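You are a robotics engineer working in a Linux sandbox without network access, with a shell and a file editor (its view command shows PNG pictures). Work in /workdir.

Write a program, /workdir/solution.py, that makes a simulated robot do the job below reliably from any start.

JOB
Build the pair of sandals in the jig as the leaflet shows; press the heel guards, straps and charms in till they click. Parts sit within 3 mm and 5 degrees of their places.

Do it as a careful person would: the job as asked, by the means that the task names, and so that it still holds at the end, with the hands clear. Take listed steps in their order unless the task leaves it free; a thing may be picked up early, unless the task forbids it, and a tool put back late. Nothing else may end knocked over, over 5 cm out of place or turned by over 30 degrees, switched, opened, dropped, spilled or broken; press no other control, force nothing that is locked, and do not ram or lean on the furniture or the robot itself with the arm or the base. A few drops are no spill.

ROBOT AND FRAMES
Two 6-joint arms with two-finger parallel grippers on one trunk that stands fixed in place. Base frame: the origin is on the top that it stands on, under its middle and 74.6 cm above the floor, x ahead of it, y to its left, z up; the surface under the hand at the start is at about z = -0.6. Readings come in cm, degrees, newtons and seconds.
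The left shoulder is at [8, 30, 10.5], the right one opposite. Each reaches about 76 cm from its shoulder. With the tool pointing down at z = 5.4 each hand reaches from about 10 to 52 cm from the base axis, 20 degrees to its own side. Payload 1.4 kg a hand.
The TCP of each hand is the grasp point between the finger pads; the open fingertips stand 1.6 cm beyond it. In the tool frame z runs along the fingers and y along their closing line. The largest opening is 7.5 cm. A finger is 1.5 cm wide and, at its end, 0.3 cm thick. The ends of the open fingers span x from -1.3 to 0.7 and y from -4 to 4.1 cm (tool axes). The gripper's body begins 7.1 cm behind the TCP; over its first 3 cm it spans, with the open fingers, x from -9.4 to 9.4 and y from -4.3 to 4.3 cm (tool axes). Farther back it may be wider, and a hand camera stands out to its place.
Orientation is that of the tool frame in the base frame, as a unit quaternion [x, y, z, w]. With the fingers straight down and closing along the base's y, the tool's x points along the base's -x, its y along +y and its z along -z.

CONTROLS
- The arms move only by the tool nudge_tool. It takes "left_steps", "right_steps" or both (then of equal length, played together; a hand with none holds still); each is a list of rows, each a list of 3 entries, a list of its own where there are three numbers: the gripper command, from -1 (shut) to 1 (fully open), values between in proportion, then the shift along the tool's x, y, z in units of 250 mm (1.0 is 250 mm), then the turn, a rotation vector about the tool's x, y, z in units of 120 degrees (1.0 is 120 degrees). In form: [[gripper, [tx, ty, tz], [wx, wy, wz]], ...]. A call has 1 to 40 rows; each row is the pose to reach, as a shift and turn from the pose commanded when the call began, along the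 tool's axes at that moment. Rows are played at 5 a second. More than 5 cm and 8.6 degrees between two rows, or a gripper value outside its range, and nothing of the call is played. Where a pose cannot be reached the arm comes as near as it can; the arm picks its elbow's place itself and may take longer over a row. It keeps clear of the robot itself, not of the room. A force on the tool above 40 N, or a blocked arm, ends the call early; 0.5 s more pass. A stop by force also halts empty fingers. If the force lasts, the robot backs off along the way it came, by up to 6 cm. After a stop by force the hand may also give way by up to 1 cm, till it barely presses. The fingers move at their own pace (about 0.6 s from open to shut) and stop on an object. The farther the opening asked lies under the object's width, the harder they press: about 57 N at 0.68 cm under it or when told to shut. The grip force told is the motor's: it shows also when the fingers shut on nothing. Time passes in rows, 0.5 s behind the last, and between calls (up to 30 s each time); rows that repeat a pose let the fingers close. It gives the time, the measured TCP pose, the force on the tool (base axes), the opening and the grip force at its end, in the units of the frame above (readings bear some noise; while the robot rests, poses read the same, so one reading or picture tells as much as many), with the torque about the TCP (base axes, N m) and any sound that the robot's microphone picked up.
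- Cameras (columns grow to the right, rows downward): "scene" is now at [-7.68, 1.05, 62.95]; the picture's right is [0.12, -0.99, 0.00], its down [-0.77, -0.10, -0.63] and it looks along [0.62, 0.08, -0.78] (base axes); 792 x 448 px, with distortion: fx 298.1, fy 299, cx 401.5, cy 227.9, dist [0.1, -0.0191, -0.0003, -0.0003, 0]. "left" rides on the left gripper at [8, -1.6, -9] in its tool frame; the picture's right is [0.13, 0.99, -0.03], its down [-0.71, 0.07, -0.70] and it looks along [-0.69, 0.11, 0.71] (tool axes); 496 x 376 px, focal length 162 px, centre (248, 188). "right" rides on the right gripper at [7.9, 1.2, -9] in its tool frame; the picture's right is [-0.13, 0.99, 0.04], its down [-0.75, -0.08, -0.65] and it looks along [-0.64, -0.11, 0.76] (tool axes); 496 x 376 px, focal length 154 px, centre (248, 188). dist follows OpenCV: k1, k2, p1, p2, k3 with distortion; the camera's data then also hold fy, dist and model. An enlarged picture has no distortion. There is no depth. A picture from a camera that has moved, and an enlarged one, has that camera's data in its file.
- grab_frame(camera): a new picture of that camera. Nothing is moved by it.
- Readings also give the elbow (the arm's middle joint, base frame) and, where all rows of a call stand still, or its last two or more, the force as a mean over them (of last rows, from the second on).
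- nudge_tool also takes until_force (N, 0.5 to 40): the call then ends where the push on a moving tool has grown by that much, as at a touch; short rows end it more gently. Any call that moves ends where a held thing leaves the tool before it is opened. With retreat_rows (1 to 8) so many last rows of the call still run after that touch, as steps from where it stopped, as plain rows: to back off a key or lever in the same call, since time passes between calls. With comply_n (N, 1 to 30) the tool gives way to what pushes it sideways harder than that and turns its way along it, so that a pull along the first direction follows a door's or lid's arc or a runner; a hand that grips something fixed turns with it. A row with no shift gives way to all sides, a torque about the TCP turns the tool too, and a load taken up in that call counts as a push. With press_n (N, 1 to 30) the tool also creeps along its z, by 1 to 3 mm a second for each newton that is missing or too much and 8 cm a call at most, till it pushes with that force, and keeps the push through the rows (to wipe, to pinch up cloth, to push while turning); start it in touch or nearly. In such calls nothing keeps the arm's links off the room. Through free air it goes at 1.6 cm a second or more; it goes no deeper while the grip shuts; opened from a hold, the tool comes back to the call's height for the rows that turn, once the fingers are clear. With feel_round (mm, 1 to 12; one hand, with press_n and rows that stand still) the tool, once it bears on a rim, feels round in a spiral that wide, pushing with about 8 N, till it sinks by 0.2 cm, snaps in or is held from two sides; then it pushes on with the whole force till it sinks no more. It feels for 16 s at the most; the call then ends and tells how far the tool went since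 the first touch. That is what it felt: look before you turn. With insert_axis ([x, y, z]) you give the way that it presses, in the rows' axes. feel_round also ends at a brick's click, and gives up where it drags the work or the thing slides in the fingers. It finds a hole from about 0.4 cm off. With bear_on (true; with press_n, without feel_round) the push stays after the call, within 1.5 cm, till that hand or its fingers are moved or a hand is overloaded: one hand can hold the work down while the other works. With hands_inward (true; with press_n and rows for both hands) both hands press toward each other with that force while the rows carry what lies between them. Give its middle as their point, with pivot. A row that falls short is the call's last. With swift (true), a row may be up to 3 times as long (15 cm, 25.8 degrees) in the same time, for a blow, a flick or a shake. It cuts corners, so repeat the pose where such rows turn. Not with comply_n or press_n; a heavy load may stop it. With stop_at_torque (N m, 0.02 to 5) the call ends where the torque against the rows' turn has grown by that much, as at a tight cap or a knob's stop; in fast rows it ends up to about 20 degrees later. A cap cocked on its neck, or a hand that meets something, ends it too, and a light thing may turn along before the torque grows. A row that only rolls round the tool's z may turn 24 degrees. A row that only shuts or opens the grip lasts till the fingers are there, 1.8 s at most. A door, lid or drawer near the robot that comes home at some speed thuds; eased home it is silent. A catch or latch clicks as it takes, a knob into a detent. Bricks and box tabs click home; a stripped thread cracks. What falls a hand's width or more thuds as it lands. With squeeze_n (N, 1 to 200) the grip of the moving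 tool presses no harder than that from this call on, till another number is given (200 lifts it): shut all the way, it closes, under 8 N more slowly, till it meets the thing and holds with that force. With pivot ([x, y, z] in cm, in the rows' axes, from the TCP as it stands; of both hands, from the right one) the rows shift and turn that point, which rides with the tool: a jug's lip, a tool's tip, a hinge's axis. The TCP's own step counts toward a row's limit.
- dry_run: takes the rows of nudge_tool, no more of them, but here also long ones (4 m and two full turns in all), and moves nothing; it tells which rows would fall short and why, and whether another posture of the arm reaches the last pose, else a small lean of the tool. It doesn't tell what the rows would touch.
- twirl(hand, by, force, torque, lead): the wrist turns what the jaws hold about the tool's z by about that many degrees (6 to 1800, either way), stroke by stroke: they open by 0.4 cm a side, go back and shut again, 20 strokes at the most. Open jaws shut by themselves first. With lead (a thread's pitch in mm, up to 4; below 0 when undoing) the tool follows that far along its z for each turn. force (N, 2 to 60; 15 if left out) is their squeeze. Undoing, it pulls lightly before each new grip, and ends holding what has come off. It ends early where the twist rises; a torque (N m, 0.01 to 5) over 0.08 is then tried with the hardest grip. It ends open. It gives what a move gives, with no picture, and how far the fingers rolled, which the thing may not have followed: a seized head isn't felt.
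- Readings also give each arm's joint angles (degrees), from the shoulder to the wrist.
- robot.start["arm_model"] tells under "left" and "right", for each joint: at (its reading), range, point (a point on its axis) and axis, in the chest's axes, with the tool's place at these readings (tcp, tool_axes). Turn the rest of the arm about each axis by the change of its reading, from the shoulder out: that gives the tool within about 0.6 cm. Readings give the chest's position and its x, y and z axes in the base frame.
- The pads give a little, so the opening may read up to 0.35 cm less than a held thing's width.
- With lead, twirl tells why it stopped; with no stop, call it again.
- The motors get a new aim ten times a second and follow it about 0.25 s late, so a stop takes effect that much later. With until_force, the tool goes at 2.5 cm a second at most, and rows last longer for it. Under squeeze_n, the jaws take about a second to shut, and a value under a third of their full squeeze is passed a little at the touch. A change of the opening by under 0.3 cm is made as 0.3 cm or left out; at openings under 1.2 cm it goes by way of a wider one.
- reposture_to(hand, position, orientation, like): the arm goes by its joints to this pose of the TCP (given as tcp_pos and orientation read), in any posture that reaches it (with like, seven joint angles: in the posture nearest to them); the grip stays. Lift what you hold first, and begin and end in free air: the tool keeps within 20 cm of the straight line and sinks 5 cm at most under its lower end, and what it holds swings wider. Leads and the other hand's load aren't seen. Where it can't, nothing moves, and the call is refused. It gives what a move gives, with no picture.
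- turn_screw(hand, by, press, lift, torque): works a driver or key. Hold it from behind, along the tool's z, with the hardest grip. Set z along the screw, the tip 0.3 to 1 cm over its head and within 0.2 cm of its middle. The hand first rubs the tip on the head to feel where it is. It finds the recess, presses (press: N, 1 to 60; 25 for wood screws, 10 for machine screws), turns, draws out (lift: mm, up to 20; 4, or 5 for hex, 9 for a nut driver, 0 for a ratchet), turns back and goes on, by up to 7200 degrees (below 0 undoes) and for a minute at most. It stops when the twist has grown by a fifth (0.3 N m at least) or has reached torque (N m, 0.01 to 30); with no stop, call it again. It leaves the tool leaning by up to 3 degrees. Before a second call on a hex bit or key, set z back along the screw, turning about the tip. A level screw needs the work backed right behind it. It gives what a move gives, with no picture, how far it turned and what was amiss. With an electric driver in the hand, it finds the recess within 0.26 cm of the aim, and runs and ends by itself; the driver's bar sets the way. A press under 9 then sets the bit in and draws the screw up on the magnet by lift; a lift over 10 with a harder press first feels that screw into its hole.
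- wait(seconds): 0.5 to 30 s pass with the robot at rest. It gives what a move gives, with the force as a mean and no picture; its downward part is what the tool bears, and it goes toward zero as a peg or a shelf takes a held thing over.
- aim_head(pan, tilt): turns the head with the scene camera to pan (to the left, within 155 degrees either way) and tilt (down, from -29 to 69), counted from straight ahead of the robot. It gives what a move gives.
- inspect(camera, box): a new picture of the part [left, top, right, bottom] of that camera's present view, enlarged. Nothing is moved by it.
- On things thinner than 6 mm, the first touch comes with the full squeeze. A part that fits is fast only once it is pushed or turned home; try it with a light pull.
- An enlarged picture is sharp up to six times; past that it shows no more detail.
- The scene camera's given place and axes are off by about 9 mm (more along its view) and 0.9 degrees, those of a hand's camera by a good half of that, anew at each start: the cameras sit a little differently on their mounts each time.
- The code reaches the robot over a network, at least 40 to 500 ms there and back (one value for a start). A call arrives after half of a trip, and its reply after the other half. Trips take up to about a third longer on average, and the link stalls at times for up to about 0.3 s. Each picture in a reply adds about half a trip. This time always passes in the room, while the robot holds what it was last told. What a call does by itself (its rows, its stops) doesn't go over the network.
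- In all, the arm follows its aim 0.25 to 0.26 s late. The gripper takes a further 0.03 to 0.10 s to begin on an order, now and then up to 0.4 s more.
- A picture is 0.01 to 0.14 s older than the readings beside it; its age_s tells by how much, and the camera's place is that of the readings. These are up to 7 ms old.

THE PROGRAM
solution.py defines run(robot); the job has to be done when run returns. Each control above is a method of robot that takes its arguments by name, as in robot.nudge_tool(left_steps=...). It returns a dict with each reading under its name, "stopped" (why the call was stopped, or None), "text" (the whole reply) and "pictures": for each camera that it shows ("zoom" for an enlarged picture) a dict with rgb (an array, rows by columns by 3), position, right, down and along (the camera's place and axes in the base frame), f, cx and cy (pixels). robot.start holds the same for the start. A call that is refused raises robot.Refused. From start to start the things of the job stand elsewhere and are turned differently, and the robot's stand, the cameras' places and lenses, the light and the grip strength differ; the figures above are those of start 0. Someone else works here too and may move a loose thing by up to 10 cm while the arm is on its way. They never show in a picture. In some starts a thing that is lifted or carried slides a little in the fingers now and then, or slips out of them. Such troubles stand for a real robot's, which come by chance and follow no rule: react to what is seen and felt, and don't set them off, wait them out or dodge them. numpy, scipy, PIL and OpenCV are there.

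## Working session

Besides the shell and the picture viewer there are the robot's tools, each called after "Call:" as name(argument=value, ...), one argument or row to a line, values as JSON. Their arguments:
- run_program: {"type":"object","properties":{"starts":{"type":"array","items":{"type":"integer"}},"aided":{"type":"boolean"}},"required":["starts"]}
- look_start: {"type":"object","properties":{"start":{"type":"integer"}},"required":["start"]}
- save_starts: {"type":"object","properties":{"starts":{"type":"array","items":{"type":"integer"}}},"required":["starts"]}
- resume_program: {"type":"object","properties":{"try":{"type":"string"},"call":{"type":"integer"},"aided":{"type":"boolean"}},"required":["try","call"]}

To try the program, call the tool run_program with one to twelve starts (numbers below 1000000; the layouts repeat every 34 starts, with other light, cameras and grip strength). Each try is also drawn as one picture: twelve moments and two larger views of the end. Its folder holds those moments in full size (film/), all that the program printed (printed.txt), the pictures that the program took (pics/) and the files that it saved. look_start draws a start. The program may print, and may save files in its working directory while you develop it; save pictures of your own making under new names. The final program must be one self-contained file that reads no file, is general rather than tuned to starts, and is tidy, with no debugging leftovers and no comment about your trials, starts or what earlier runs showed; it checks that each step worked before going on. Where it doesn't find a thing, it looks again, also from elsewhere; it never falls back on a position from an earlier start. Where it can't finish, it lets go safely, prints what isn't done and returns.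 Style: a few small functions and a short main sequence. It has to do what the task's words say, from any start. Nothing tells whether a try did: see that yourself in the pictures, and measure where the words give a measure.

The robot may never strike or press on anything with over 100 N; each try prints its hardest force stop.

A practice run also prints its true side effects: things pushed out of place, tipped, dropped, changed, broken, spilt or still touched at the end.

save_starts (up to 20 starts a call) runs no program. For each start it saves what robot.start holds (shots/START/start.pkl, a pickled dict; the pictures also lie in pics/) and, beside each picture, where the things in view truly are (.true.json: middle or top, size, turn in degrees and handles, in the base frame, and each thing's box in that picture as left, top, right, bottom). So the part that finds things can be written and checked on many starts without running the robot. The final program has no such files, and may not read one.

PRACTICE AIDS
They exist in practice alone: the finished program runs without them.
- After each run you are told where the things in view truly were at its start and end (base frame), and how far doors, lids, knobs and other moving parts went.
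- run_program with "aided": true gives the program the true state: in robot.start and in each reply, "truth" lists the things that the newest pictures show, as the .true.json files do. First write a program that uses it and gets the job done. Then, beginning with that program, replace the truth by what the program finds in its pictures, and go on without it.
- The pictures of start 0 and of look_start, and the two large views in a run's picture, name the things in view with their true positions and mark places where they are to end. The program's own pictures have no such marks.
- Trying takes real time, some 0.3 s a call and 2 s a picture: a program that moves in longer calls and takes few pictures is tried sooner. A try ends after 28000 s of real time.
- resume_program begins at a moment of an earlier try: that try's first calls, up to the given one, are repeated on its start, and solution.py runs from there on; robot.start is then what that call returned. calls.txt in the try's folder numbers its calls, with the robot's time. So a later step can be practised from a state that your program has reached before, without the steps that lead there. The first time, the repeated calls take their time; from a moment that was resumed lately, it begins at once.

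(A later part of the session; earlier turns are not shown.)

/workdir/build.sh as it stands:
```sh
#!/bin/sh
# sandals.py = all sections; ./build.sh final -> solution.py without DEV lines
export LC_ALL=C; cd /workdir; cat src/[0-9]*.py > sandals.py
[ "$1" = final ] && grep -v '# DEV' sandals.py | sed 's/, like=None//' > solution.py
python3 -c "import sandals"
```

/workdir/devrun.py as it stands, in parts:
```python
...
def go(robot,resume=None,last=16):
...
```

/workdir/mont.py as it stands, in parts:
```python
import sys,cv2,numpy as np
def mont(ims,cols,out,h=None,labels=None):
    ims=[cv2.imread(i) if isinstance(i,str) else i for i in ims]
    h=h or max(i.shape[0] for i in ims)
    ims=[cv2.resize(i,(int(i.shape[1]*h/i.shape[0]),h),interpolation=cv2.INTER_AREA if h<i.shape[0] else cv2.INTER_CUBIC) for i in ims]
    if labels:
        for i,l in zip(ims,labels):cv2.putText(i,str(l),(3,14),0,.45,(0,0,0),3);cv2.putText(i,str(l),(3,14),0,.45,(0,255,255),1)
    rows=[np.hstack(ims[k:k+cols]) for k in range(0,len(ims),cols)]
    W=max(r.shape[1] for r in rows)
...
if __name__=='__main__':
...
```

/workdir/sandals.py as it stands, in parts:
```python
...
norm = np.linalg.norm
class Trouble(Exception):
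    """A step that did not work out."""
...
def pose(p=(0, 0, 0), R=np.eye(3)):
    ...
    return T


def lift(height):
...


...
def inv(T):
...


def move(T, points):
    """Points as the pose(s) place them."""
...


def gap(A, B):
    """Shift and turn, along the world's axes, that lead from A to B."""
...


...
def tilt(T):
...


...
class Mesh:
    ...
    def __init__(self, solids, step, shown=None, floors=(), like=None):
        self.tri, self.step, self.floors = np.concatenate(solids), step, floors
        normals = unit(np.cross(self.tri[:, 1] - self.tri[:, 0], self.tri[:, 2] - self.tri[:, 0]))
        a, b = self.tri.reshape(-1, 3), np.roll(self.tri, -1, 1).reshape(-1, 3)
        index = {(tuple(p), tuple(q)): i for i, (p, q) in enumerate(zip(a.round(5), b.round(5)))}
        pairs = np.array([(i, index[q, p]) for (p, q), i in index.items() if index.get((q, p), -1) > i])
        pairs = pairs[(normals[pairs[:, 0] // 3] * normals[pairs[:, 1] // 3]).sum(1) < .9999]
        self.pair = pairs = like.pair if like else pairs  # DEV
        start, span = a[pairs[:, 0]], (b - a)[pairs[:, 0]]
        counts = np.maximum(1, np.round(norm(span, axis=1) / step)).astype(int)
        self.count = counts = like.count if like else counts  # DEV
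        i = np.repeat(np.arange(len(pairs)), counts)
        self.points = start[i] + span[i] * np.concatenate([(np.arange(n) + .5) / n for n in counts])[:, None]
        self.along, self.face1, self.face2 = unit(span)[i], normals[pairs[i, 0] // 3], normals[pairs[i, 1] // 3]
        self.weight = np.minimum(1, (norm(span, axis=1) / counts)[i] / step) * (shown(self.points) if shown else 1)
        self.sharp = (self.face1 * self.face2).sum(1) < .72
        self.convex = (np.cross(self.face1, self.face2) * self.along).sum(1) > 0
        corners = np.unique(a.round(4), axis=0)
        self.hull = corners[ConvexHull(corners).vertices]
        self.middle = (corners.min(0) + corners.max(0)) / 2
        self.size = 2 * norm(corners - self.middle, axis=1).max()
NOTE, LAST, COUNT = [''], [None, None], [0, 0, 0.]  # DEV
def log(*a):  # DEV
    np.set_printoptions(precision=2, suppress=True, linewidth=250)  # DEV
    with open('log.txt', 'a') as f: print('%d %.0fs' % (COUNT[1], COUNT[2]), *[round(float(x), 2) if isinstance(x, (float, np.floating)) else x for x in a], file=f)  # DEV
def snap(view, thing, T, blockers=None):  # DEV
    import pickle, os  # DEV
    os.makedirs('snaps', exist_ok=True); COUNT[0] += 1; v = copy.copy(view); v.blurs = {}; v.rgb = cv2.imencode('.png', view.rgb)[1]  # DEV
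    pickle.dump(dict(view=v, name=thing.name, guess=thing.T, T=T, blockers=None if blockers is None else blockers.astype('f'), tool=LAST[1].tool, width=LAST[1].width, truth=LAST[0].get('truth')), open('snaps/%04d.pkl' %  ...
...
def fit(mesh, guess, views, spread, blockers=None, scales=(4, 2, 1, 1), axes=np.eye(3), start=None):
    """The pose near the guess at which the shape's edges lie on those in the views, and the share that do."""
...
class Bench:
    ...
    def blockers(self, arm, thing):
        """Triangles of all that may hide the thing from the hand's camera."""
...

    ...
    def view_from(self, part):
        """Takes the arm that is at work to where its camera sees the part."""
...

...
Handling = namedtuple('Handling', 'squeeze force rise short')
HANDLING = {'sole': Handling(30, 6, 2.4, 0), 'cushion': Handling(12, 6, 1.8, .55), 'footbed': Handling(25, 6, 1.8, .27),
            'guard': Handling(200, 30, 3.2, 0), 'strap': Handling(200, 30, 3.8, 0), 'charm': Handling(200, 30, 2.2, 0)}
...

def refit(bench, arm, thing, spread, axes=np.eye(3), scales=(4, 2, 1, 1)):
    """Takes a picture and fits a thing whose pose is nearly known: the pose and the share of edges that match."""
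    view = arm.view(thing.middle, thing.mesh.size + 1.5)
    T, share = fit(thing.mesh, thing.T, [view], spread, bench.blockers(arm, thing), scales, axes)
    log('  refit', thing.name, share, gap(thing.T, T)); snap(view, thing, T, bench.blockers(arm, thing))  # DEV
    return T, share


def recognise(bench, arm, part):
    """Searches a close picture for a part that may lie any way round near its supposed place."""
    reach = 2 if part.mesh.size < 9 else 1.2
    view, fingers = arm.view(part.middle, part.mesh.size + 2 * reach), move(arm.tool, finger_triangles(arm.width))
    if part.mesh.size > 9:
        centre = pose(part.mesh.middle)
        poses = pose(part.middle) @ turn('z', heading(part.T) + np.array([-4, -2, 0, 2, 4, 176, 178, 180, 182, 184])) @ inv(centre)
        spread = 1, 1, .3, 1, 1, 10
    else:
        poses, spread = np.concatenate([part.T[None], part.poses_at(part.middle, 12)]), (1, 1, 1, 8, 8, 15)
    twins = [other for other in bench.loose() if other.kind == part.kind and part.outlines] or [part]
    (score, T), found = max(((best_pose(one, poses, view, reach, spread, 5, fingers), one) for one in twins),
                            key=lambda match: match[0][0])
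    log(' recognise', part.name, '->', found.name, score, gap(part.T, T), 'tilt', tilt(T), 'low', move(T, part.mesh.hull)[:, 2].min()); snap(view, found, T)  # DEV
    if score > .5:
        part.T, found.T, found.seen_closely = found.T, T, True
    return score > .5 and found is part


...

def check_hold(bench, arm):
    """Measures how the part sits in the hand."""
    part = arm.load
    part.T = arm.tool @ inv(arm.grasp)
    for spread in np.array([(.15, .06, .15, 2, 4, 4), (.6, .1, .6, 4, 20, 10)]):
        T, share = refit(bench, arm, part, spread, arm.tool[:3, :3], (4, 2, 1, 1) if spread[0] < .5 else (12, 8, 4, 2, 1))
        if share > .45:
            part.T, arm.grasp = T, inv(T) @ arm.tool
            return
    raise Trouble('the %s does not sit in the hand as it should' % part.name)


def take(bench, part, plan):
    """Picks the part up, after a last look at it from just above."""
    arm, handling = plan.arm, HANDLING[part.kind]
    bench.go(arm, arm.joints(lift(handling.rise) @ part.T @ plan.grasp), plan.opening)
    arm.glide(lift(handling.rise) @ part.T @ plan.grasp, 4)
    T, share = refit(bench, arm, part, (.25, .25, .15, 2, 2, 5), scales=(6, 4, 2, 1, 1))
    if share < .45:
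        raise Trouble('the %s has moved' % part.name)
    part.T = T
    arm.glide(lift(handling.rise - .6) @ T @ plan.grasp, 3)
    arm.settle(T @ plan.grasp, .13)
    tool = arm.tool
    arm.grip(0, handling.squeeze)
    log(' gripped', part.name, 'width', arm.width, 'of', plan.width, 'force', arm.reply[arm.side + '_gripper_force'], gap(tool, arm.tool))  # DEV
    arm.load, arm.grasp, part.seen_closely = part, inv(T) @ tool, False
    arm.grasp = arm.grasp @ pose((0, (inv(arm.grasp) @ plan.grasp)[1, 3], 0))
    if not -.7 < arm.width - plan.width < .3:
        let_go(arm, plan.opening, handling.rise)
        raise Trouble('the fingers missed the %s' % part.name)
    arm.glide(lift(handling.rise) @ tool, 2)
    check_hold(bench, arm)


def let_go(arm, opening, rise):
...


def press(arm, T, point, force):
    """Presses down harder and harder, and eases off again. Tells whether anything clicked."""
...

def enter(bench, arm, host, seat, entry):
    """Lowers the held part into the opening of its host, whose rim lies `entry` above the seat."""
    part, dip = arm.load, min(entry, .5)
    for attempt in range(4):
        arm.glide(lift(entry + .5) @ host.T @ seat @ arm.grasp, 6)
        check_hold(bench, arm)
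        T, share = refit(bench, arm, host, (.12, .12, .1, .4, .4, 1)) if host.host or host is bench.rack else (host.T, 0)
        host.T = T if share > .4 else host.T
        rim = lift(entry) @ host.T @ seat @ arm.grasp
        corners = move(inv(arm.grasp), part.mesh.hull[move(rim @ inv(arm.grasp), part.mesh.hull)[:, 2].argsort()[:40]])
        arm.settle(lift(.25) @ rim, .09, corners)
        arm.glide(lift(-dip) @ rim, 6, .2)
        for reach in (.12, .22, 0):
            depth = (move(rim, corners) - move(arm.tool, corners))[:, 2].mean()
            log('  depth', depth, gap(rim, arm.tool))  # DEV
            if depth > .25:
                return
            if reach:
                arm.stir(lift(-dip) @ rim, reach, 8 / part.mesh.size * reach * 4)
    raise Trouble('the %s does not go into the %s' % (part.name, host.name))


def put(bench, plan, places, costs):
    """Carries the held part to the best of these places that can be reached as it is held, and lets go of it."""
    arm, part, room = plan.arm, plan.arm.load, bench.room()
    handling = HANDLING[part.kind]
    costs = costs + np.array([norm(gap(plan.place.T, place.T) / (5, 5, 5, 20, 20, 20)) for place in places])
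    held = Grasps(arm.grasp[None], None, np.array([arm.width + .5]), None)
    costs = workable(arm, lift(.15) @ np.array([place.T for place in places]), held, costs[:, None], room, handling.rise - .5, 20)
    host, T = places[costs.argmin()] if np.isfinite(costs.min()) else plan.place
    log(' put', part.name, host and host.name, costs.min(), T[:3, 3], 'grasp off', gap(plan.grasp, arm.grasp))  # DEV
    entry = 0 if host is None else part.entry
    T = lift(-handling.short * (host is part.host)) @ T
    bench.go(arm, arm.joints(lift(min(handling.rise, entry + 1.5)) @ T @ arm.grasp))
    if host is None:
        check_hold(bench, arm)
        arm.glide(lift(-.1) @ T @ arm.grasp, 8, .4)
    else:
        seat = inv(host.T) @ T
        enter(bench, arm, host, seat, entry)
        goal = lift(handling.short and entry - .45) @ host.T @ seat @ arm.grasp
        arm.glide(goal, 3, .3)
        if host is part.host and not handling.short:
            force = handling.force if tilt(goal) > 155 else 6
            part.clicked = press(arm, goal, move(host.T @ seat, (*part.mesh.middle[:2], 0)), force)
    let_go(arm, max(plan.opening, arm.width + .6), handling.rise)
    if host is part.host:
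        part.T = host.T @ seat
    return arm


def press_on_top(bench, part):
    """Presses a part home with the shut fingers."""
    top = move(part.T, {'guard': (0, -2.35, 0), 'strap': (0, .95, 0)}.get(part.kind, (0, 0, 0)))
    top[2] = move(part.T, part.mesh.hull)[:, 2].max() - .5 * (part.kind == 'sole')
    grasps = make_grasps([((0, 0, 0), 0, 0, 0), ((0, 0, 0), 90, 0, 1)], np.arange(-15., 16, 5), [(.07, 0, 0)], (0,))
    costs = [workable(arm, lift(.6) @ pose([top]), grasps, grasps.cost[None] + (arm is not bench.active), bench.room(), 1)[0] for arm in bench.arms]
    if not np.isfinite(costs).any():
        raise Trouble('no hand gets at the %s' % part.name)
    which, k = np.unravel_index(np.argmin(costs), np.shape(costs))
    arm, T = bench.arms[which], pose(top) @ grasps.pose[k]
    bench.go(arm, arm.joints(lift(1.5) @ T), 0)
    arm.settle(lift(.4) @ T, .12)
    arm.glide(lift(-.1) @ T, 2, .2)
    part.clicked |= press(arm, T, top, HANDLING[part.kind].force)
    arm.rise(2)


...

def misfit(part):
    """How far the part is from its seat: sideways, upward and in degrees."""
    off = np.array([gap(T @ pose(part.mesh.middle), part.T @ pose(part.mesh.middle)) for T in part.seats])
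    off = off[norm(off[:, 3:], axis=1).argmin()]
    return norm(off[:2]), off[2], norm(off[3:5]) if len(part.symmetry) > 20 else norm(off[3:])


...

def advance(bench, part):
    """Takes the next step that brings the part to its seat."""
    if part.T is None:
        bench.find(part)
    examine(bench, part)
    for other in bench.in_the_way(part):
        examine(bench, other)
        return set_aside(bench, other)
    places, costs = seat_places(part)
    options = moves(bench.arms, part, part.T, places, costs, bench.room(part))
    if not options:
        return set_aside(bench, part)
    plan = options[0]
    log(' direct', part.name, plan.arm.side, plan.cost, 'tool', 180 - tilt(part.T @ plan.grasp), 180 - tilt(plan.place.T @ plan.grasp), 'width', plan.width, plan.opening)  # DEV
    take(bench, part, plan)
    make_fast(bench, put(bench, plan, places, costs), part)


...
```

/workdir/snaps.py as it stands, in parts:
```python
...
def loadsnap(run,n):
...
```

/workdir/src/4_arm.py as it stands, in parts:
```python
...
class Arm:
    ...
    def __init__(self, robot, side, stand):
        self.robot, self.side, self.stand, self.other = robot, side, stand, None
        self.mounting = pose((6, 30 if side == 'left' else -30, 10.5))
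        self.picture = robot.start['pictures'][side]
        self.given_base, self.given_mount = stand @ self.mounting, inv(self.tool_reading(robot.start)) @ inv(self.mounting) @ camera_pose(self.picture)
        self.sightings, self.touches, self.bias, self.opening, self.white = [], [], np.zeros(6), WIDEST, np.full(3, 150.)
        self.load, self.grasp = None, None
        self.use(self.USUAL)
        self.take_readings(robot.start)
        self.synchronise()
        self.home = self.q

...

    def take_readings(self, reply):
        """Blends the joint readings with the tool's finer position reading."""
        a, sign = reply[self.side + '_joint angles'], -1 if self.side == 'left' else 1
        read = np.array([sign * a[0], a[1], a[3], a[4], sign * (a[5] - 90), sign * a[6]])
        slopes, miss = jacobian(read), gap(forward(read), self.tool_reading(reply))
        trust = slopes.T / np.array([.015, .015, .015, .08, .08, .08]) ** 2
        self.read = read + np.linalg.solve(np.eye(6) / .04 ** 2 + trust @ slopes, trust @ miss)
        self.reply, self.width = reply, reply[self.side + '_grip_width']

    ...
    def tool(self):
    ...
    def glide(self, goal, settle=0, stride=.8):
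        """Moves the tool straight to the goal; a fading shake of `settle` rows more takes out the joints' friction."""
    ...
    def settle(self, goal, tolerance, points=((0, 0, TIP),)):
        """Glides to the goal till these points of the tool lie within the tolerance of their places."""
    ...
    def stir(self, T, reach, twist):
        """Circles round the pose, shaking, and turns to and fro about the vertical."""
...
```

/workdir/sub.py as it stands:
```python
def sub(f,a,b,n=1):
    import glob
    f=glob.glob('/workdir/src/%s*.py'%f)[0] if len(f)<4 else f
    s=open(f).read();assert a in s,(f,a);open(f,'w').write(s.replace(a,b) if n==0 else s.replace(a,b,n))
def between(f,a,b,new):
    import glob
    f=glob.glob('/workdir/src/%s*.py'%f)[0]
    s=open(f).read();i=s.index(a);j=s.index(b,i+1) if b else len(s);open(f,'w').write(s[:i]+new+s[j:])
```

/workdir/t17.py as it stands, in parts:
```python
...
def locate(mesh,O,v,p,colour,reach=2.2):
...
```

```bash
cd /workdir && grep -v "options\| jig " runs/025_start7/log.txt | cut -c1-190 | head -150
```

```text
26 9s overview 0.83 [-0.17 -0.96  1.54  0.75 -0.94 -1.4 ] [136. 129. 124.]
50 78s calibrated left [1.04 0.79 1.27 0.91 1.82 1.09] [168.5 166.5 166. ]
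53 85s touch left 0.08 0.0 [-2.5, 2.9, 4.2] [ 0.   -8.    0.98] [ 2.17  0.21  0.32  0.95  0.12  1.34 -0.   -0.31 -1.44 -0.12  0.41  0.43  0.   -0.18 -1.88 -2.18 -1.    0.49]
78 140s calibrated right [0.85 0.94 0.5  0.79 0.85 0.75] [121.5 113.  107.5]
81 146s touch right -0.01 0.0 [-1.2, -4.3, 3.4] [ 0.   -8.    0.98] [ 2.32  1.1   0.23  0.52 -0.57  1.15  0.01 -0.04  0.05  0.08  0.1   0.07  0.   -0.5   0.64 -4.21 -1.58 -0.25]
82 149s == left sole real 91 cpu 17
85 156s  recognise left sole -> left sole 1.09 [-0.39  0.34 -0.3   0.59  2.64 -0.23] tilt 2.45 low -0.21
85 156s  aside left sole left 4.4 None [-44.94  -2.99   2.09] tilt 0.0 tool 2.45 0.0
88 160s   refit left sole 0.83 [ 0.03  0.01  0.12 -0.15 -1.44 -0.16]
90 166s   settle 0.15 [-0.01 -0.13 -0.13 -0.01 -0.15 -0.04]
91 169s   settle 0.09 [ 0.07 -0.03 -0.05 -0.22  0.03  0.07]
92 171s  gripped left sole width 5.98 of 6.56 force 27.9 [-0.04 -0.    0.02  0.07  0.09  0.09]
94 174s   refit left sole 0.32 [-0.06  0.11 -0.11  0.49  0.57 -2.2 ]
95 174s   refit left sole 0.48 [-0.24  0.28 -0.71  4.1  -3.34 -0.81]
95 174s  put left sole None 3.28 [-44.94  -2.99   2.09] grasp off [-0.27  0.27  0.6   3.99 -3.75  0.85]
98 182s   refit left sole 0.47 [ 0.02 -0.02  0.01  0.01 -0.07  0.41]
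103 193s  recognise left sole -> left sole 1.13 [0.13 0.24 0.05 0.41 0.75 1.01] tilt 1.06 low -0.11
103 193s  direct left sole left 1.41 tool 1.06 0.0 width 6.56 7.5
106 199s   refit left sole 0.77 [-0.14  0.01  0.13 -0.17 -0.33 -0.03]
108 205s   settle 0.24 [ 0.12 -0.19 -0.04 -0.32 -0.33 -0.04]
109 208s   settle 0.15 [ 0.06 -0.05 -0.21 -0.19 -0.3   0.  ]
110 212s   settle 0.08 [-0.07  0.   -0.03 -0.05  0.31  0.19]
111 214s  gripped left sole width 6.05 of 6.56 force 30.0 [ 0.07  0.01  0.01 -0.12  0.06 -0.06]
113 216s   refit left sole 0.39 [ 0.06  0.19 -0.62  3.69 -2.15 -1.98]
114 216s   refit left sole 0.45 [ 0.02  0.22 -0.67  3.44 -2.89 -1.79]
114 216s TROUBLE left sole the left sole does not sit in the hand as it should
119 225s  recognise left sole -> left sole 1.13 [ 0.22 -0.09 -0.17  0.24  0.49 -0.06] tilt 1.03 low -0.09
119 225s  direct left sole left 1.41 tool 1.03 0.0 width 6.56 7.5
122 231s   refit left sole 0.76 [-0.11  0.09  0.12 -0.12 -0.08 -0.3 ]
124 237s   settle 0.1 [ 0.07  0.06  0.02  0.12  0.01 -0.04]
125 239s  gripped left sole width 6.02 of 6.56 force 28.5 [-0.11 -0.07  0.01 -0.03  0.06  0.08]
127 241s   refit left sole 0.44 [ 0.05  0.21 -0.63  3.46 -2.49 -1.73]
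128 241s   refit left sole 0.44 [ 0.04  0.21 -0.63  3.19 -3.12 -1.73]
128 241s TROUBLE left sole the left sole does not sit in the hand as it should
133 250s  recognise left sole -> left sole 1.12 [ 0.12 -0.02 -0.12  0.16  0.4   0.06] tilt 0.91 low -0.06
133 250s  direct left sole left 1.4 tool 0.91 0.0 width 6.56 7.5
136 256s   refit left sole 0.77 [-0.06  0.13  0.13 -0.19 -0.05 -0.29]
138 262s   settle 0.05 [-0.02 -0.02 -0.07 -0.01 -0.11 -0.13]
139 264s  gripped left sole width 6.02 of 6.56 force 28.3 [0.02 0.02 0.01 0.02 0.04 0.06]
141 266s   refit left sole 0.43 [ 0.06  0.18 -0.64  3.41 -2.29 -1.7 ]
142 266s   refit left sole 0.43 [-0.04  0.24 -0.77  2.96 -3.92 -1.25]
142 266s TROUBLE left sole the left sole does not sit in the hand as it should
147 276s  recognise left sole -> left sole 1.13 [ 0.15 -0.13 -0.18  0.1   0.52 -0.06] tilt 0.74 low -0.08
147 276s  direct left sole left 1.38 tool 0.74 0.0 width 6.56 7.5
150 282s   refit left sole 0.77 [-0.07  0.11  0.12 -0.02  0.08 -0.19]
152 288s   settle 0.08 [ 0.02 -0.08 -0.02 -0.01 -0.11  0.18]
153 289s  gripped left sole width 6.02 of 6.56 force 27.9 [-0.05  0.01  0.01  0.02  0.13 -0.1 ]
155 291s   refit left sole 0.42 [ 0.01  0.12 -0.59  3.44 -2.49 -1.92]
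156 291s   refit left sole 0.44 [-0.01  0.13 -0.66  3.67 -2.38 -1.8 ]
156 291s TROUBLE left sole the left sole does not sit in the hand as it should
161 301s  recognise left sole -> left sole 1.13 [ 0.16 -0.16 -0.15  0.63  0.84 -0.19] tilt 1.61 low -0.14
161 301s  direct left sole left 1.44 tool 1.61 0.0 width 6.56 7.5
164 307s   refit left sole 0.78 [-0.04  0.12  0.16 -0.43 -0.59 -0.23]
166 312s   settle 0.05 [ 0.02 -0.03  0.06 -0.1   0.25 -0.02]
167 314s  gripped left sole width 6.02 of 6.56 force 29.4 [ 0.04  0.05 -0.    0.03  0.03  0.03]
169 316s   refit left sole 0.38 [ 0.03  0.1  -0.58  3.43 -2.02 -2.11]
170 316s   refit left sole 0.45 [-0.03  0.13 -0.69  3.49 -2.56 -1.89]
173 324s   refit left sole 0.48 [-0.02  0.01  0.02 -0.32 -0.92  0.25]
174 328s   settle 0.24 [ 0.04 -0.18 -0.14 -0.31  0.02 -0.13]
175 331s   settle 0.13 [ 0.06  0.08 -0.1   0.06 -0.05  0.06]
176 334s   settle 0.09 [-0.05 -0.05 -0.04 -0.   -0.05 -0.13]
177 338s   depth 0.53 [-0.14 -0.12 -0.53 -0.12  0.01  0.01]
179 341s   push 6.0 [-0.3, -0.2, 1.3] [-0.04 -0.07 -0.65 -0.86  0.47 -0.34] []
184 347s   refit left sole 0.59 [ 0.01 -0.09 -0.04  0.29  0.99  0.42]
184 347s  misfit left sole 0.59 0.09 -0.04 1.12 clicked False
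184 347s == right sole real 239 cpu 24
187 353s  recognise right sole -> right sole 0.98 [ 0.33  0.16  0.06 -0.05 -0.16  0.13] tilt 0.69 low 0.04
187 353s  aside right sole right 4.78 None [47.44 -5.49  2.09] tilt 0.0 tool 12.58 12.0
190 358s   refit right sole 0.85 [ 0.05 -0.13  0.02  0.41 -0.73  0.16]
192 364s   settle 0.2 [-0.01 -0.14 -0.21 -0.39  0.06  0.12]
193 368s   settle 0.12 [ 0.02 -0.09 -0.11 -0.11  0.12  0.12]
194 369s  gripped right sole width 5.98 of 6.56 force 26.2 [ 0.04  0.    0.03  0.07 -0.02 -0.15]
196 371s   refit right sole 0.47 [ 0.1   0.24 -0.53 -1.39  6.72  0.42]
196 371s  put right sole None 3.65 [47.44 -5.49  2.09] grasp off [ 0.29  0.2   0.35  2.57  6.21 -0.37]
199 380s   refit right sole 0.45 [-0.02  0.01 -0.03 -0.65  0.33 -0.08]
200 380s   refit right sole 0.47 [-0.06  0.08 -0.04 -1.54  0.63  0.02]
205 393s  recognise right sole -> right sole 0.97 [-0.    0.02  0.13 -0.32 -0.63 -0.79] tilt 0.64 low 0.11
205 393s  direct right sole right 1.56 tool 5.54 6.0 width 6.56 7.5
208 398s   refit right sole 0.83 [ 0.06  0.03 -0.06  0.27 -0.5   0.05]
210 404s   settle 0.04 [ 0.01 -0.01 -0.07 -0.07 -0.03  0.16]
211 406s  gripped right sole width 6.02 of 6.56 force 26.9 [ 0.   -0.    0.01 -0.01  0.01 -0.14]
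213 408s   refit right sole 0.49 [-0.05  0.24 -0.58  2.59  1.91  1.62]
216 416s   refit right sole 0.48 [ 0.04 -0.   -0.01  0.18  0.88 -0.23]
217 420s   settle 0.07 [0.   0.02 0.07 0.19 0.02 0.  ]
218 423s   depth 0.88 [ 0.14  0.06 -0.88 -0.27 -0.16 -0.19]
220 427s   push 6.0 [4.2, 3.1, 6.1] [-0.05 -0.27 -0.56 -0.64 -0.71  0.12] []
225 432s   refit right sole 0.81 [-0.08 -0.04 -0.08 -0.23 -0.44 -0.62]
225 432s  misfit right sole 0.81 0.09 -0.08 0.8 clicked False
225 432s == left round cushion real 313 cpu 26
227 436s  recognise left round cushion -> left round cushion 1.0 [ 0.05 -0.02 -0.13 -0.79  0.26 12.89] tilt 0.71 low -0.18
227 436s  aside left round cushion right 5.22 None [37.5 -3.   0. ] tilt 0.0 tool 0.71 0.0
230 448s   refit left round cushion 0.53 [ 0.03  0.14 -0.06  0.06 -1.03  1.5 ]
232 454s   settle 0.09 [-0.08 -0.04 -0.05  0.06 -0.27 -0.04]
233 456s  gripped left round cushion width 2.85 of 2.95 force 10.0 [ 0.08 -0.04 -0.02 -0.14 -0.12 -0.09]
235 458s   refit left round cushion 0.5 [ 0.05  0.06 -0.11  1.9   0.92  1.42]
235 458s  put left round cushion None 2.16 [37.5 -3.   0. ] grasp off [-0.09 -0.01  0.06 -2.09 -0.73 -1.42]
237 464s   refit left round cushion 0.41 [ 0.05 -0.03 -0.09  0.14 -0.32  1.26]
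238 464s   refit left round cushion 0.25 [  0.43  -0.23  -0.38  -9.69 -30.78  -7.13]
238 464s TROUBLE left round cushion the left round cushion does not sit in the hand as it should
243 474s  recognise left round cushion -> left round cushion 0.93 [-0.03 -0.03  0.05 -0.03 -0.42 88.91] tilt 0.85 low 0.01
243 474s  aside left round cushion right 4.39 None [37.5 -3.   0. ] tilt 0.0 tool 0.85 0.0
246 485s   refit left round cushion 0.58 [ 0.11  0.02 -0.05 -0.3  -0.34 -1.43]
248 491s   settle 0.14 [ 0.09  0.09  0.09  0.32  0.12 -0.04]
249 494s   settle 0.09 [ 0.04 -0.08 -0.03 -0.09  0.12 -0.13]
250 496s  gripped left round cushion width 2.85 of 2.95 force 9.7 [-0.07  0.03 -0.01  0.08 -0.02  0.16]
252 498s   refit left round cushion 0.59 [ 0.06  0.17 -0.19  1.08 -0.05  0.49]
252 498s  put left round cushion None 2.08 [37.5 -3.   0. ] grasp off [-0.05 -0.21  0.17 -1.17  0.13 -0.61]
254 502s   refit left round cushion 0.58 [-0.03  0.02 -0.03  0.52  0.86  1.13]
259 512s  recognise left round cushion -> left round cushion 0.93 [ -0.02  -0.2    0.16   0.39  -0.37 -50.2 ] tilt 0.54 low 0.03
259 512s  aside left round cushion right 4.38 None [37.5 -3.   0. ] tilt 0.0 tool 0.54 0.0
262 524s   refit left round cushion 0.54 [ 0.05  0.03 -0.08  0.25 -0.05  0.49]
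264 529s   settle 0.13 [-0.05 -0.12  0.01 -0.06 -0.07 -0.25]
265 532s   settle 0.04 [ 0.03 -0.01  0.04 -0.11 -0.04 -0.26]
266 535s  gripped left round cushion width 2.85 of 2.95 force 9.8 [-0.05  0.05  0.    0.11  0.06  0.1 ]
268 537s   refit left round cushion 0.62 [ 0.15  0.11 -0.18  0.95 -0.72  0.36]
268 537s  put left round cushion None 2.07 [37.5 -3.   0. ] grasp off [-0.13 -0.05  0.22 -0.93  0.85 -0.61]
270 540s   refit left round cushion 0.58 [-0.    0.02 -0.02  0.46 -0.17  0.09]
275 549s  recognise left round cushion -> left round cushion 0.91 [ -0.08  -0.21   0.07   0.31  -1.02 -49.27] tilt 0.99 low 0.02
275 549s  aside left round cushion right 4.38 None [37.5 -3.   0. ] tilt 0.0 tool 0.99 0.0
278 562s   refit left round cushion 0.51 [-0.04  0.12 -0.08  0.52  0.29 -1.39]
280 568s   settle 0.11 [-0.05 -0.08 -0.08 -0.29 -0.04 -0.27]
281 570s  gripped left round cushion width 2.85 of 2.95 force 9.8 [-0.15  0.04 -0.02  0.06 -0.03  0.32]
283 572s   refit left round cushion 0.48 [ 0.19 -0.02 -0.09  1.06  0.96  0.8 ]
283 572s  put left round cushion None 2.17 [37.5 -3.   0. ] grasp off [-0.27  0.09  0.01 -1.5  -0.78 -1.05]
285 575s   refit left round cushion 0.53 [ 0.05  0.05 -0.09  1.52 -1.84  0.02]
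290 584s  recognise left round cushion -> left round cushion 0.91 [-0.15 -0.13  0.21  0.37 -0.57 -0.76] tilt 0.55 low 0.04
290 584s  aside left round cushion right 4.37 None [37.5 -3.   0. ] tilt 0.0 tool 0.55 0.0
293 599s   refit left round cushion 0.57 [ 0.07  0.14 -0.1  -0.28  0.39 -0.51]
295 604s   settle 0.11 [-0.1   0.03  0.07 -0.    0.1   0.12]
296 606s  gripped left round cushion width 2.85 of 2.95 force 9.9 [ 0.01  0.   -0.02 -0.06 -0.04 -0.01]
298 608s   refit left round cushion 0.53 [-0.13  0.02 -0.14 -0.59  1.15  1.53]
298 608s  put left round cushion None 2.09 [37.5 -3.   0. ] grasp off [-0.05 -0.03  0.21 -0.59 -1.03 -1.42]
301 617s   refit left round cushion 0.51 [-0.02  0.    0.03  0.6   2.19 -0.84]
306 628s  recognise left round cushion -> left round cushion 0.93 [ -0.25   0.     0.17  -0.04  -0.89 132.71] tilt 0.69 low 0.03
306 628s  aside left round cushion right 4.38 None [37.5 -3.   0. ] tilt 0.0 tool 0.69 0.0
309 640s   refit left round cushion 0.59 [ 0.14  0.02 -0.1   0.1  -0.35  1.22]
311 645s   settle 0.16 [-0.16  0.01  0.01 -0.02  0.16  0.38]
312 649s   settle 0.05 [-0.01  0.03  0.07  0.08  0.1   0.27]
313 651s  gripped left round cushion width 2.85 of 2.95 force 10.5 [-0.06  0.02  0.01  0.02 -0.05 -0.14]
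315 653s   refit left round cushion 0.56 [ 0.1   0.07 -0.16  0.95 -0.14  0.05]
315 653s  put left round cushion None 2.08 [37.5 -3.   0. ] grasp off [-0.08  0.01  0.24 -0.79  0.45  0.23]
318 660s   refit left round cushion 0.55 [-0.03 -0.   -0.03 -0.26  0.62 -2.04]
321 667s GAVE UP the left round cushion could not be fitted
```

```bash
cd /workdir && python3 snaps.py 3 025_start7 106 113 213 230 235 237
```

```text
(no output)
```

View /workdir/v/a.png

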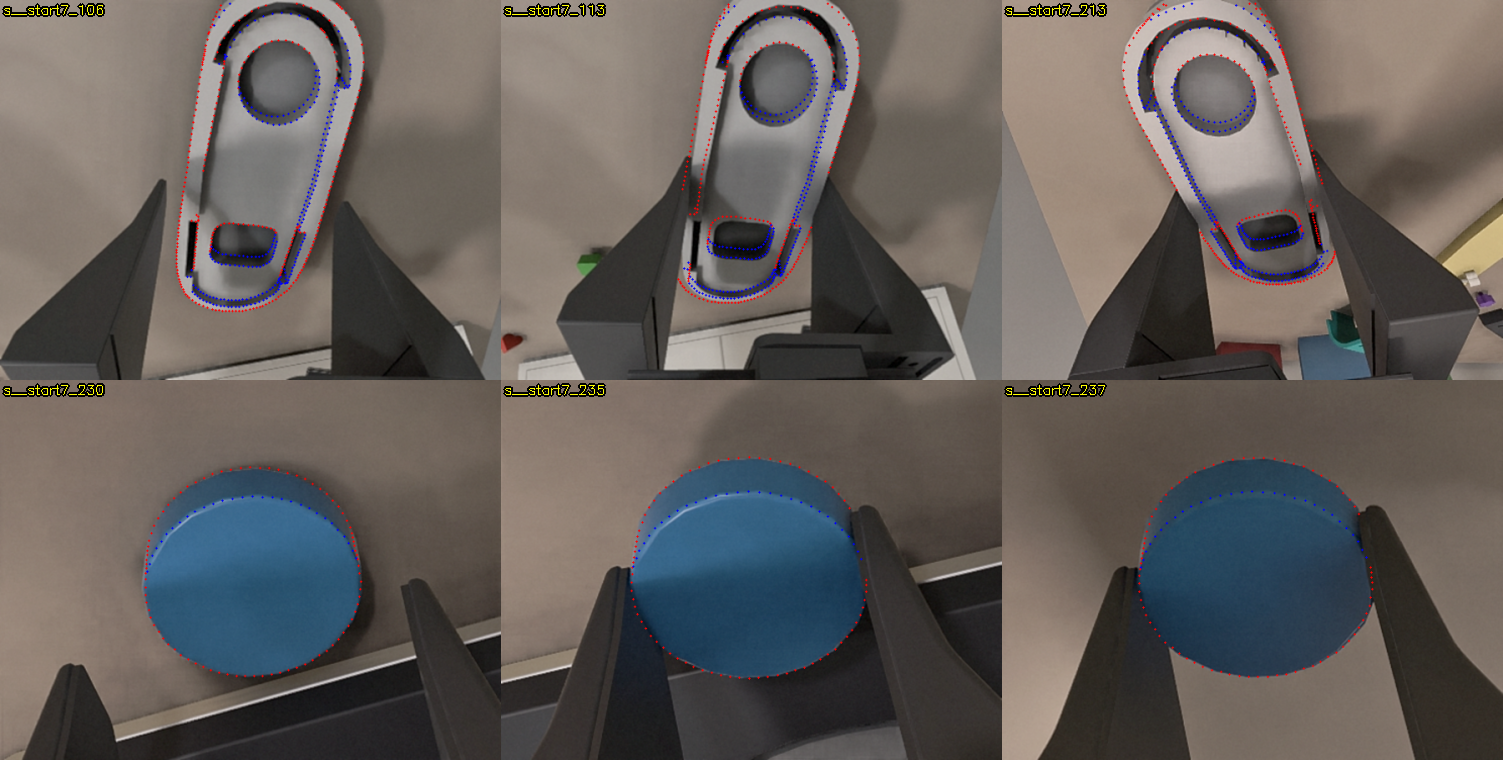

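```bash
cd /workdir && export OPENBLAS_NUM_THREADS=1; cat > t32.py <<'E'
from snaps import *
for n in (94,113,213):
    d=loadsnap('025_start7',n);m=P[d['name']].mesh;print(d['width'])
    for sx,sz in ((1,1),(.96,1),(.94,1),(.92,1),(.9,1),(.92,1.04),(.92,1.08)):
        k=copy.copy(m);S=np.array([sx,1,sz]);k.points=m.points*S;k.tri=m.tri*S
        T,s=fit(k,d['guess'],[d['view']],(.3,.3,.3,4,4,4),d['blockers'],(6,4,2,1,1));print(sx,sz,round(s,2),gap(d['guess'],T))
E
python3 t32.py; grep -v "options\| jig \|settle" runs/025_start12/log.txt | cut -c1-170 | sed -n 6,22p
```

```text
5.95
1 1 0.47 [-0.25  0.28 -0.7   4.04 -3.73 -0.76]
0.96 1 0.61 [-0.15  0.19 -0.38  2.24 -2.57 -0.41]
0.94 1 0.69 [-0.09  0.14 -0.23  1.44 -1.58 -0.21]
0.92 1 0.78 [-0.04  0.1  -0.1   0.71 -0.57 -0.04]
0.9 1 0.74 [ 0.01  0.06  0.04 -0.1   0.65  0.13]
0.92 1.04 0.76 [-0.04  0.1  -0.09  0.73 -0.55 -0.04]
0.92 1.08 0.73 [-0.04  0.11 -0.08  0.74 -0.53 -0.05]
6.02
1 1 0.46 [ 0.01  0.23 -0.67  3.2  -3.26 -1.72]
0.96 1 0.53 [-0.03  0.17 -0.41  1.64 -2.08 -0.63]
0.94 1 0.63 [-0.02  0.11 -0.21  0.59 -1.56 -0.22]
0.92 1 0.72 [-0.02  0.05 -0.06  0.13 -0.68 -0.01]
0.9 1 0.7 [-0.01 -0.01  0.08 -0.13  0.34  0.12]
0.92 1.04 0.71 [-0.01  0.05 -0.05  0.2  -0.5  -0.06]
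0.92 1.08 0.68 [-0.01  0.05 -0.04  0.22 -0.44 -0.06]
6.02
1 1 0.5 [-0.01  0.27 -0.63  2.33  2.7   1.35]
0.96 1 0.59 [ 0.02  0.14 -0.3   0.58  2.08  0.46]
0.94 1 0.7 [ 0.02  0.07 -0.16  0.13  1.32  0.19]
0.92 1 0.79 [ 0.01  0.01 -0.05 -0.04  0.42  0.04]
0.9 1 0.74 [ 0.01 -0.06  0.07 -0.27 -0.41 -0.09]
0.92 1.04 0.76 [ 0.01  0.01 -0.04 -0.03  0.36  0.05]
0.92 1.08 0.72 [ 0.01  0.01 -0.03  0.03  0.28  0.06]
76 148s == left sole real 87 cpu 16
78 152s  recognise left sole -> left sole 0.92 [ 0.31  0.12 -0.01 -0.75  0.22 -0.17] tilt 0.91 low -0.04
80 157s  recognise blue ball charm -> blue ball charm 0.99 [ 0.03  0.44 -0.57 -0.49  1.34 16.55] tilt 1.49 low 0.29
82 160s  recognise rack -> rack 0.76 [ 0.07  0.08 -0.01 -0.42 -0.32 -0.49] tilt 0.16 low -0.01
83 160s  recognise green diamond charm -> green diamond charm 0.9 [ 0.04  0.23 -0.08  0.81  0.01 -0.47] tilt 1.38 low -0.23
83 160s  aside blue ball charm left 4.37 rack [-9.91 15.78  1.3 ] tilt 0.0 tool 10.62 12.0
87 172s   refit blue ball charm 0.88 [ 0.02  0.03 -0.07  0.21 -1.9  -0.17]
90 179s  gripped blue ball charm width 1.45 of 1.55 force 58.1 [-0.01  0.01 -0.02  0.05  0.08 -0.09]
92 181s   refit blue ball charm 0.63 [ 0.08  0.03 -0.03 -0.5   0.2   1.17]
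92 181s  put blue ball charm rack 1.28 [-9.91 15.78  1.3 ] grasp off [-0.14 -0.03  0.08  0.55 -0.05 -1.  ]
95 188s   refit blue ball charm 0.67 [-0.01 -0.11  0.09 -1.32  0.52  1.35]
96 188s   refit rack 0.92 [-0.09 -0.02 -0.09  0.08  0.15  0.18]
101 204s   depth 0.01 [ 0.05  0.22 -0.01  0.68 -0.31  0.01]
102 209s   depth -0.06 [ 0.2  -0.05  0.06  0.59 -0.08 -0.01]
103 215s   depth 0.38 [ 0.12 -0.11 -0.38  0.23  0.32 -0.09]
109 226s  recognise left sole -> left sole 0.92 [ 0.02  0.02 -0.06  0.32  0.22  0.1 ] tilt 1.13 low -0.11
112 233s  recognise red heart charm -> red heart charm 0.91 [-0.07  0.45 -0.59  1.83  0.41 -2.36] tilt 46.0 low 0.32
```

```bash
cd /workdir && export OPENBLAS_NUM_THREADS=1; python3 - <<'E'
from sub import *
sub('1_g',"""        self.size = 2 * norm(corners - self.middle, axis=1).max()
""","""        self.size = 2 * norm(corners - self.middle, axis=1).max()

    def squashed(self, grasp, share):
        \"\"\"The shape as it looks when the fingers press it to this share of its width.\"\"\"
        mesh, axis = copy.copy(self), grasp[:3, 1]
        mesh.points, mesh.tri = (p + (share - 1) * ((p - grasp[:3, 3]) @ axis)[..., None] * axis for p in (self.points, self.tri))
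        return mesh
""")
between('9_','def refit','def recognise','''def refit(bench, arm, thing, spread, guess=None, axes=np.eye(3), mesh=None):
    """Takes a picture and fits a thing whose pose is nearly known: the pose and the share of edges that match."""
    guess, mesh = thing.T if guess is None else guess, mesh or thing.mesh
    middle = move(guess, mesh.middle)
    view = arm.view(middle, mesh.size + 1.5)
    per_cm = view.focal[0] / norm(middle - view.T[:3, 3])
    scales = np.geomspace(max(3, per_cm * spread[0] / 3), max(1, per_cm * .025), 4)[[0, 1, 2, 3, 3]]
    T, share = fit(mesh, guess, [view], spread, bench.blockers(arm, thing), scales, axes)
    log('  refit', thing.name, share, gap(guess, T)); snap(view, thing, T, bench.blockers(arm, thing))  # DEV
    return T, share


''')
between('9_','def check_hold','def take','''def check_hold(bench, arm):
    """Measures how the part sits in the hand."""
    part = arm.load
    part.T = arm.tool @ inv(arm.grasp)
    mesh = part.mesh.squashed(arm.grasp, arm.squash)
    for spread in (.15, .06, .15, 2, 4, 4), (.6, .1, .6, 4, 20, 10):
        T, share = refit(bench, arm, part, spread, None, arm.tool[:3, :3], mesh)
        if share > .5:
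            part.T, arm.grasp = T, inv(T) @ arm.tool
            return
    raise Trouble('the %s does not sit in the hand as it should' % part.name)


''')
sub('9_',"(.25, .25, .15, 2, 2, 5), scales=(6, 4, 2, 1, 1))","(.25, .25, .15, 2, 2, 5))")
sub('9_',"    arm.grasp = arm.grasp @ pose((0,","    arm.squash = min(1, (arm.width + .03) / plan.width) if handling.squeeze < 20 else 1\n    arm.grasp = arm.grasp @ pose((0,")
sub('4_',"self.load, self.grasp = None, None","self.load, self.grasp, self.squash = None, None, 1")
sub('8_',"'sole': Handling(30,","'sole': Handling(14,")
sub('8_',"'footbed': Handling(25,","'footbed': Handling(14,")
between('9_','def enter','def put','''def locate(bench, arm, host):
    """Where this hand's camera sees a thing that stands still."""
    T, share = refit(bench, arm, host, (.15, .15, .12, .6, .6, 1))
    return T if share > .45 else host.T


def enter(bench, arm, host, seat, entry):
    """Lowers the held part into the opening of its host, whose rim lies `entry` above the seat. Returns the seat's pose."""
    part, dip = arm.load, min(entry, .5)
    target = host.T @ seat
    for attempt in range(4):
        arm.glide(lift(entry + .5) @ target @ arm.grasp, 6)
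        check_hold(bench, arm)
        target = locate(bench, arm, host) @ seat
        rim = lift(entry) @ target @ arm.grasp
        corners = move(inv(arm.grasp), part.mesh.hull[move(target, part.mesh.hull)[:, 2].argsort()[:40]])
        arm.settle(lift(.25) @ rim, .09, corners)
        arm.glide(lift(-dip) @ rim, 6, .2)
        for reach in (.12, .22, 0):
            depth = (move(rim, corners) - move(arm.tool, corners))[:, 2].mean()
            log('  depth', depth, gap(rim, arm.tool))  # DEV
            if depth > .25:
                return target
            if reach:
                arm.stir(lift(-dip) @ rim, reach, 8 / part.mesh.size * reach * 4)
    raise Trouble('the %s does not go into the %s' % (part.name, host.name))


''')
between('9_',"        seat = inv(host.T) @ T\n","def press_on_top",'''        target = enter(bench, arm, host, inv(host.T) @ T, entry)
        goal = lift(handling.short and entry - .45) @ target @ arm.grasp
        arm.glide(goal, 3, .3)
        if host is part.host and not handling.short:
            force = handling.force if tilt(goal) > 155 else 6
            part.clicked = press(arm, goal, move(target, (*part.mesh.middle[:2], 0)), force)
    let_go(arm, max(plan.opening, arm.width + .6), handling.rise)
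    if host is not None:
        part.T = T
    return arm


''')
between('9_','def misfit','def advance','''def misfit(part, T, host_T):
    """The nearest way to sit in the host, and how far the pose T is from it: sideways, upward and in degrees."""
    seats, centre = part.seat @ part.symmetry, pose(part.mesh.middle)
    offs = gap(host_T @ seats @ centre, T @ centre)
    k = norm(offs[:, 3:], axis=1).argmin()
    return seats[k], norm(offs[k, :2]), offs[k, 2], norm(offs[k, 3:5] if len(seats) > 20 else offs[k, 3:])


def make_fast(bench, arm, part):
    """Checks a part that lies in its seat, and presses it home if need be."""
    for pressed in range(3):
        host_T = locate(bench, arm, part.host)
        T, share = refit(bench, arm, part, (.2, .2, .3, 3, 3, 5), host_T @ inv(part.host.T) @ part.T)
        seat, aside, high, turned = misfit(part, T, host_T)
        log(' misfit', part.name, share, aside, high, turned, 'clicked', part.clicked, gap(host_T @ seat, T))  # DEV
        part.T = T
        if share < .4 or aside > .27 or turned > 6:
            break
        if high < .17 and turned < 4 and (part.clicked or pressed or HANDLING[part.kind].force < 10):
            part.T, part.placed = part.host.T @ seat, True
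            return
        press_on_top(bench, part)
        arm = bench.view_from(part)
    raise Trouble('the %s is not in its seat' % part.name)


''')
E
./build.sh; ls runs/025_start7/ck* runs/025_start12/ck*; cat > solution.py <<'E'
import sys
sys.path.insert(0,'/workdir')
import devrun
def run(robot):devrun.go(robot,('025_start7',225),16)
E
cat > L <<'E'
#!/bin/sh
# L run [regex to drop] : compact log
grep -v "options\| jig \|settle${2:+\|$2}" /workdir/runs/$1/log.txt | sed 's/  */ /g; s/\[ /[/g; s/ \]/]/g; s/\([ [-]\)0\./\1./g; s/ [0-9]*s / /; s/ charm//g; s/ cushion//g; s/ heel//g; s/recognise .* -> /rec /' | cut -c1-${W:-170}
E
chmod +x L
```

```text
runs/025_start12/ck0076.pkl
runs/025_start12/ck0153.pkl
runs/025_start12/ck0208.pkl
runs/025_start12/ck0220.pkl
runs/025_start7/ck0082.pkl
runs/025_start7/ck0184.pkl
runs/025_start7/ck0225.pkl
runs/025_start7/ck0321.pkl
```

Call:
resume_program(
  try="025_start7",
  call=225,
)

```text
start 7: the program ran to its end; ended at 669 s after 97 calls; force stops 0; side effects: none; picture: runs/026_start7/film.png
truly, at the start (base frame, cm): left-foot sandal sole middle [29.0, 44.7, 0.3], turned 100.0 degrees; round heel cushion middle [23.6, -0.7, -0.4], turned 90.0 degrees; square toe cushion middle [17.6, 22.0, -0.4], turned -73.0 degrees; left-foot footbed middle [20.5, 35.2, -0.3], turned -113.0 degrees; right-foot sandal sole middle [38.3, -39.3, 0.3], turned 128.0 degrees; round heel cushion middle [21.3, -27.7, -0.4], turned 146.0 degrees; square toe cushion middle [25.6, -15.0, -0.4], turned -42.0 degrees; right-foot footbed middle [38.4, -20.1, -0.3], turned -78.0 degrees; orange heel guard middle [14.5, -5.2, 0.3], turned -178.0 degrees; orange sandal strap middle [32.0, 24.3, 1.6], turned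 178.0 degrees; yellow star charm middle [18.6, 17.5, 0.0], turned -152.0 degrees; blue ball charm middle [24.0, 20.9, 0.0], turned 92.0 degrees; white cloud charm middle [42.0, -18.4, 0.7], turned -133.0 degrees; teal heel guard middle [19.0, 10.6, 0.3], turned -50.0 degrees; teal sandal strap middle [52.1, -23.1, 1.6], turned -21.0 degrees; purple flower charm middle [46.2, -11.2, 0.0], turned -169.0 degrees
truly, at the end (base frame, cm): left-foot sandal sole middle [35.4, 10.5, 0.7], turned -85.0 degrees; round heel cushion middle [35.4, -31.9, -0.4], turned 78.0 degrees; square toe cushion middle [17.6, 22.0, -0.4], turned -73.0 degrees; left-foot footbed middle [20.5, 35.2, -0.3], turned -113.0 degrees; right-foot sandal sole middle [36.2, 0.4, 0.7], turned -86.0 degrees; round heel cushion middle [21.3, -27.7, -0.4], turned 146.0 degrees; square toe cushion middle [25.6, -15.0, -0.4], turned -42.0 degrees; right-foot footbed middle [38.4, -20.1, -0.3], turned -78.0 degrees; orange heel guard middle [14.5, -5.2, 0.3], turned -178.0 degrees; orange sandal strap middle [32.0, 24.3, 1.6], turned 178.0 degrees; yellow star charm middle [18.6, 17.5, 0.0], turned -152.0 degrees; blue ball charm middle [24.0, 20.9, 0.0], turned 92.0 degrees; white cloud charm middle [42.0, -18.4, 0.7], turned -133.0 degrees; teal heel guard middle [8.8, 12.4, 0.3], turned -10.0 degrees; teal sandal strap middle [52.1, -23.1, 1.6], turned -21.0 degrees; purple flower charm middle [46.2, -11.2, 0.0], turned -169.0 degrees
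gave up the left round cushion could not be fitted
```

```bash
cd /workdir && cat t25.py t22.py t9.py | cut -c1-260
```

```text
from dev import *
import sys,sandals
sandals.log=lambda *a:0
for r in SURVEYS[:2]:
    w=[d for d in load(r) if d['tag']=='whole'][0];F,U=pickle.load(open(r+'/found.pkl','rb'))
    b=Bench.__new__(Bench);b.stand=w['stand'];b.arms=fake_arms(r.split('start')[1],b.stand);b.rack,b.parts=make_parts();b.jig=b.parts[0].host;b.ground=bare_table(b.stand);b.clutter=0*U;b.active=None
    for a in b.arms:a.home=a.q
    for p in [b.rack]+b.parts:p.T=F[p.name]
    for p in b.parts:
        if p.T is None:continue
        t0=time.time();room=b.room(p);t1=time.time();o=moves(b.arms,p,p.T,*seat_places(p),room);t2=time.time()
        s='%-22s n%5d room %.2f plan %.2f '%(p.name,len(grasps_of(p).pose),t1-t0,t2-t1)
        if o:s+='direct %s %.1f tool %.0f %.0f w %.2f %.2f'%(o[0].arm.side,o[0].cost,180-tilt(p.T@o[0].grasp),180-tilt(o[0].place.T@o[0].grasp),o[0].width,o[0].opening)
        else:
            pl,c=table_places(p,b.arms,room)
            if p.kind=='charm':h,hc=rack_places(b.rack,[]);pl,c=pl+h,np.r_[c,hc]
            o=moves(b.arms,p,p.T,pl,c+awkwardness(p,np.array([x.T for x in pl])),room);s+='aside %d places %d %.2fs'%(len(pl),len(o),time.time()-t2)
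            if o:s+=' %s %.1f %s tilt %.0f tool %.0f %.0f'%(o[0].arm.side,o[0].cost,o[0].place.host and 'rack',tilt(o[0].place.T),180-tilt(p.T@o[0].grasp),180-tilt(o[0].place.T@o[0].grasp))
        print(s,'| tilt %.0f'%tilt(p.T));p.T=p.seats[0];p.placed=True
from dev import *
import sys,sandals
ims=[]
for r in SURVEYS[int(sys.argv[1]):int(sys.argv[2])]:
    L=[];sandals.log=lambda *a:L.append(a)
    t0=time.time();v,w,G=survey_of(r);rack,parts=make_parts();S=w['stand'];arms=fake_arms(r.split('start')[1],S,w['q']);H=bare_table(S)
    cov=robot_silhouette(v,arms);cl=find_parts(v,[rack]+parts,[parts[0].host],H,cov);U=clutter_heights(cl);line=[]
    for p in parts:
        if p.T is None:line.append(p.name+' NONE');continue
        key=p.name.split();key=[k for k in key if not(p.kind=='cushion' and k in('left','right'))]
        d=[norm((move(G,t['centre'])-p.middle)[:2]) for t in w['truth'] if all(k in t['name'] for k in key)]
        if d and min(d)>3:line.append('%s ERR%.0f'%(p.name,min(d)))
    print(r[-2:],'%.0fs'%(time.time()-t0),line,[(l[1].split()[-2:][0],l[2]) for l in L if 'footbed' in l[1] or 'cloud' in l[1]])
    pickle.dump(({p.name:p.T for p in [rack]+parts},U),open(r+'/found.pkl','wb'))
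    im=bgr(from_above(v,PLAN,.6)[0]/v.white*170);u=Room.chart.lookup(U,PLAN.points())
    im[cov]//=2;im[u>0]=im[u>0]*.4+np.where(u[u>0,None]>20,(0,0,150),np.where(u[u>0,None]>8,(0,100,150),(150,0,150)))
    for p in [rack]+parts:
        if p.T is not None:cv2.polylines(im,[PLAN.cells(cv2.convexHull(move(p.T,p.mesh.hull)[:,:2].astype('f'))[:,0]).round().astype('int32')],1,(255,255,0))
    cv2.imwrite(r+'/found.png',im[::-1])
import json,glob,collections,numpy as np
def things(s):
    seen={}
    for f in glob.glob(f'shots/{s}/pics/*.true.json'):
        for t in json.load(open(f))['things']:seen[t['name'],tuple(t['centre'])]=t
    return list(seen.values())
if __name__=='__main__':
  for s in(0,34,68,1,35,69):print(s,[(t['name'].split()[0][:5]+t['name'].split()[-1][:2],*[round(c) for c in t['centre'][:2]],int(t['yaw'])) for t in things(s)][:9])
  R=collections.defaultdict(list)
  for s in list(range(36))+[68,69]:
    for t in things(s):
        x,y=t['centre'][:2];R[t['name'].split()[-1]].append((round(np.hypot(x-6,abs(y)-30)),s))
  for k,v in R.items():v.sort();print(k,len(v),v[:5],v[-12:])
```

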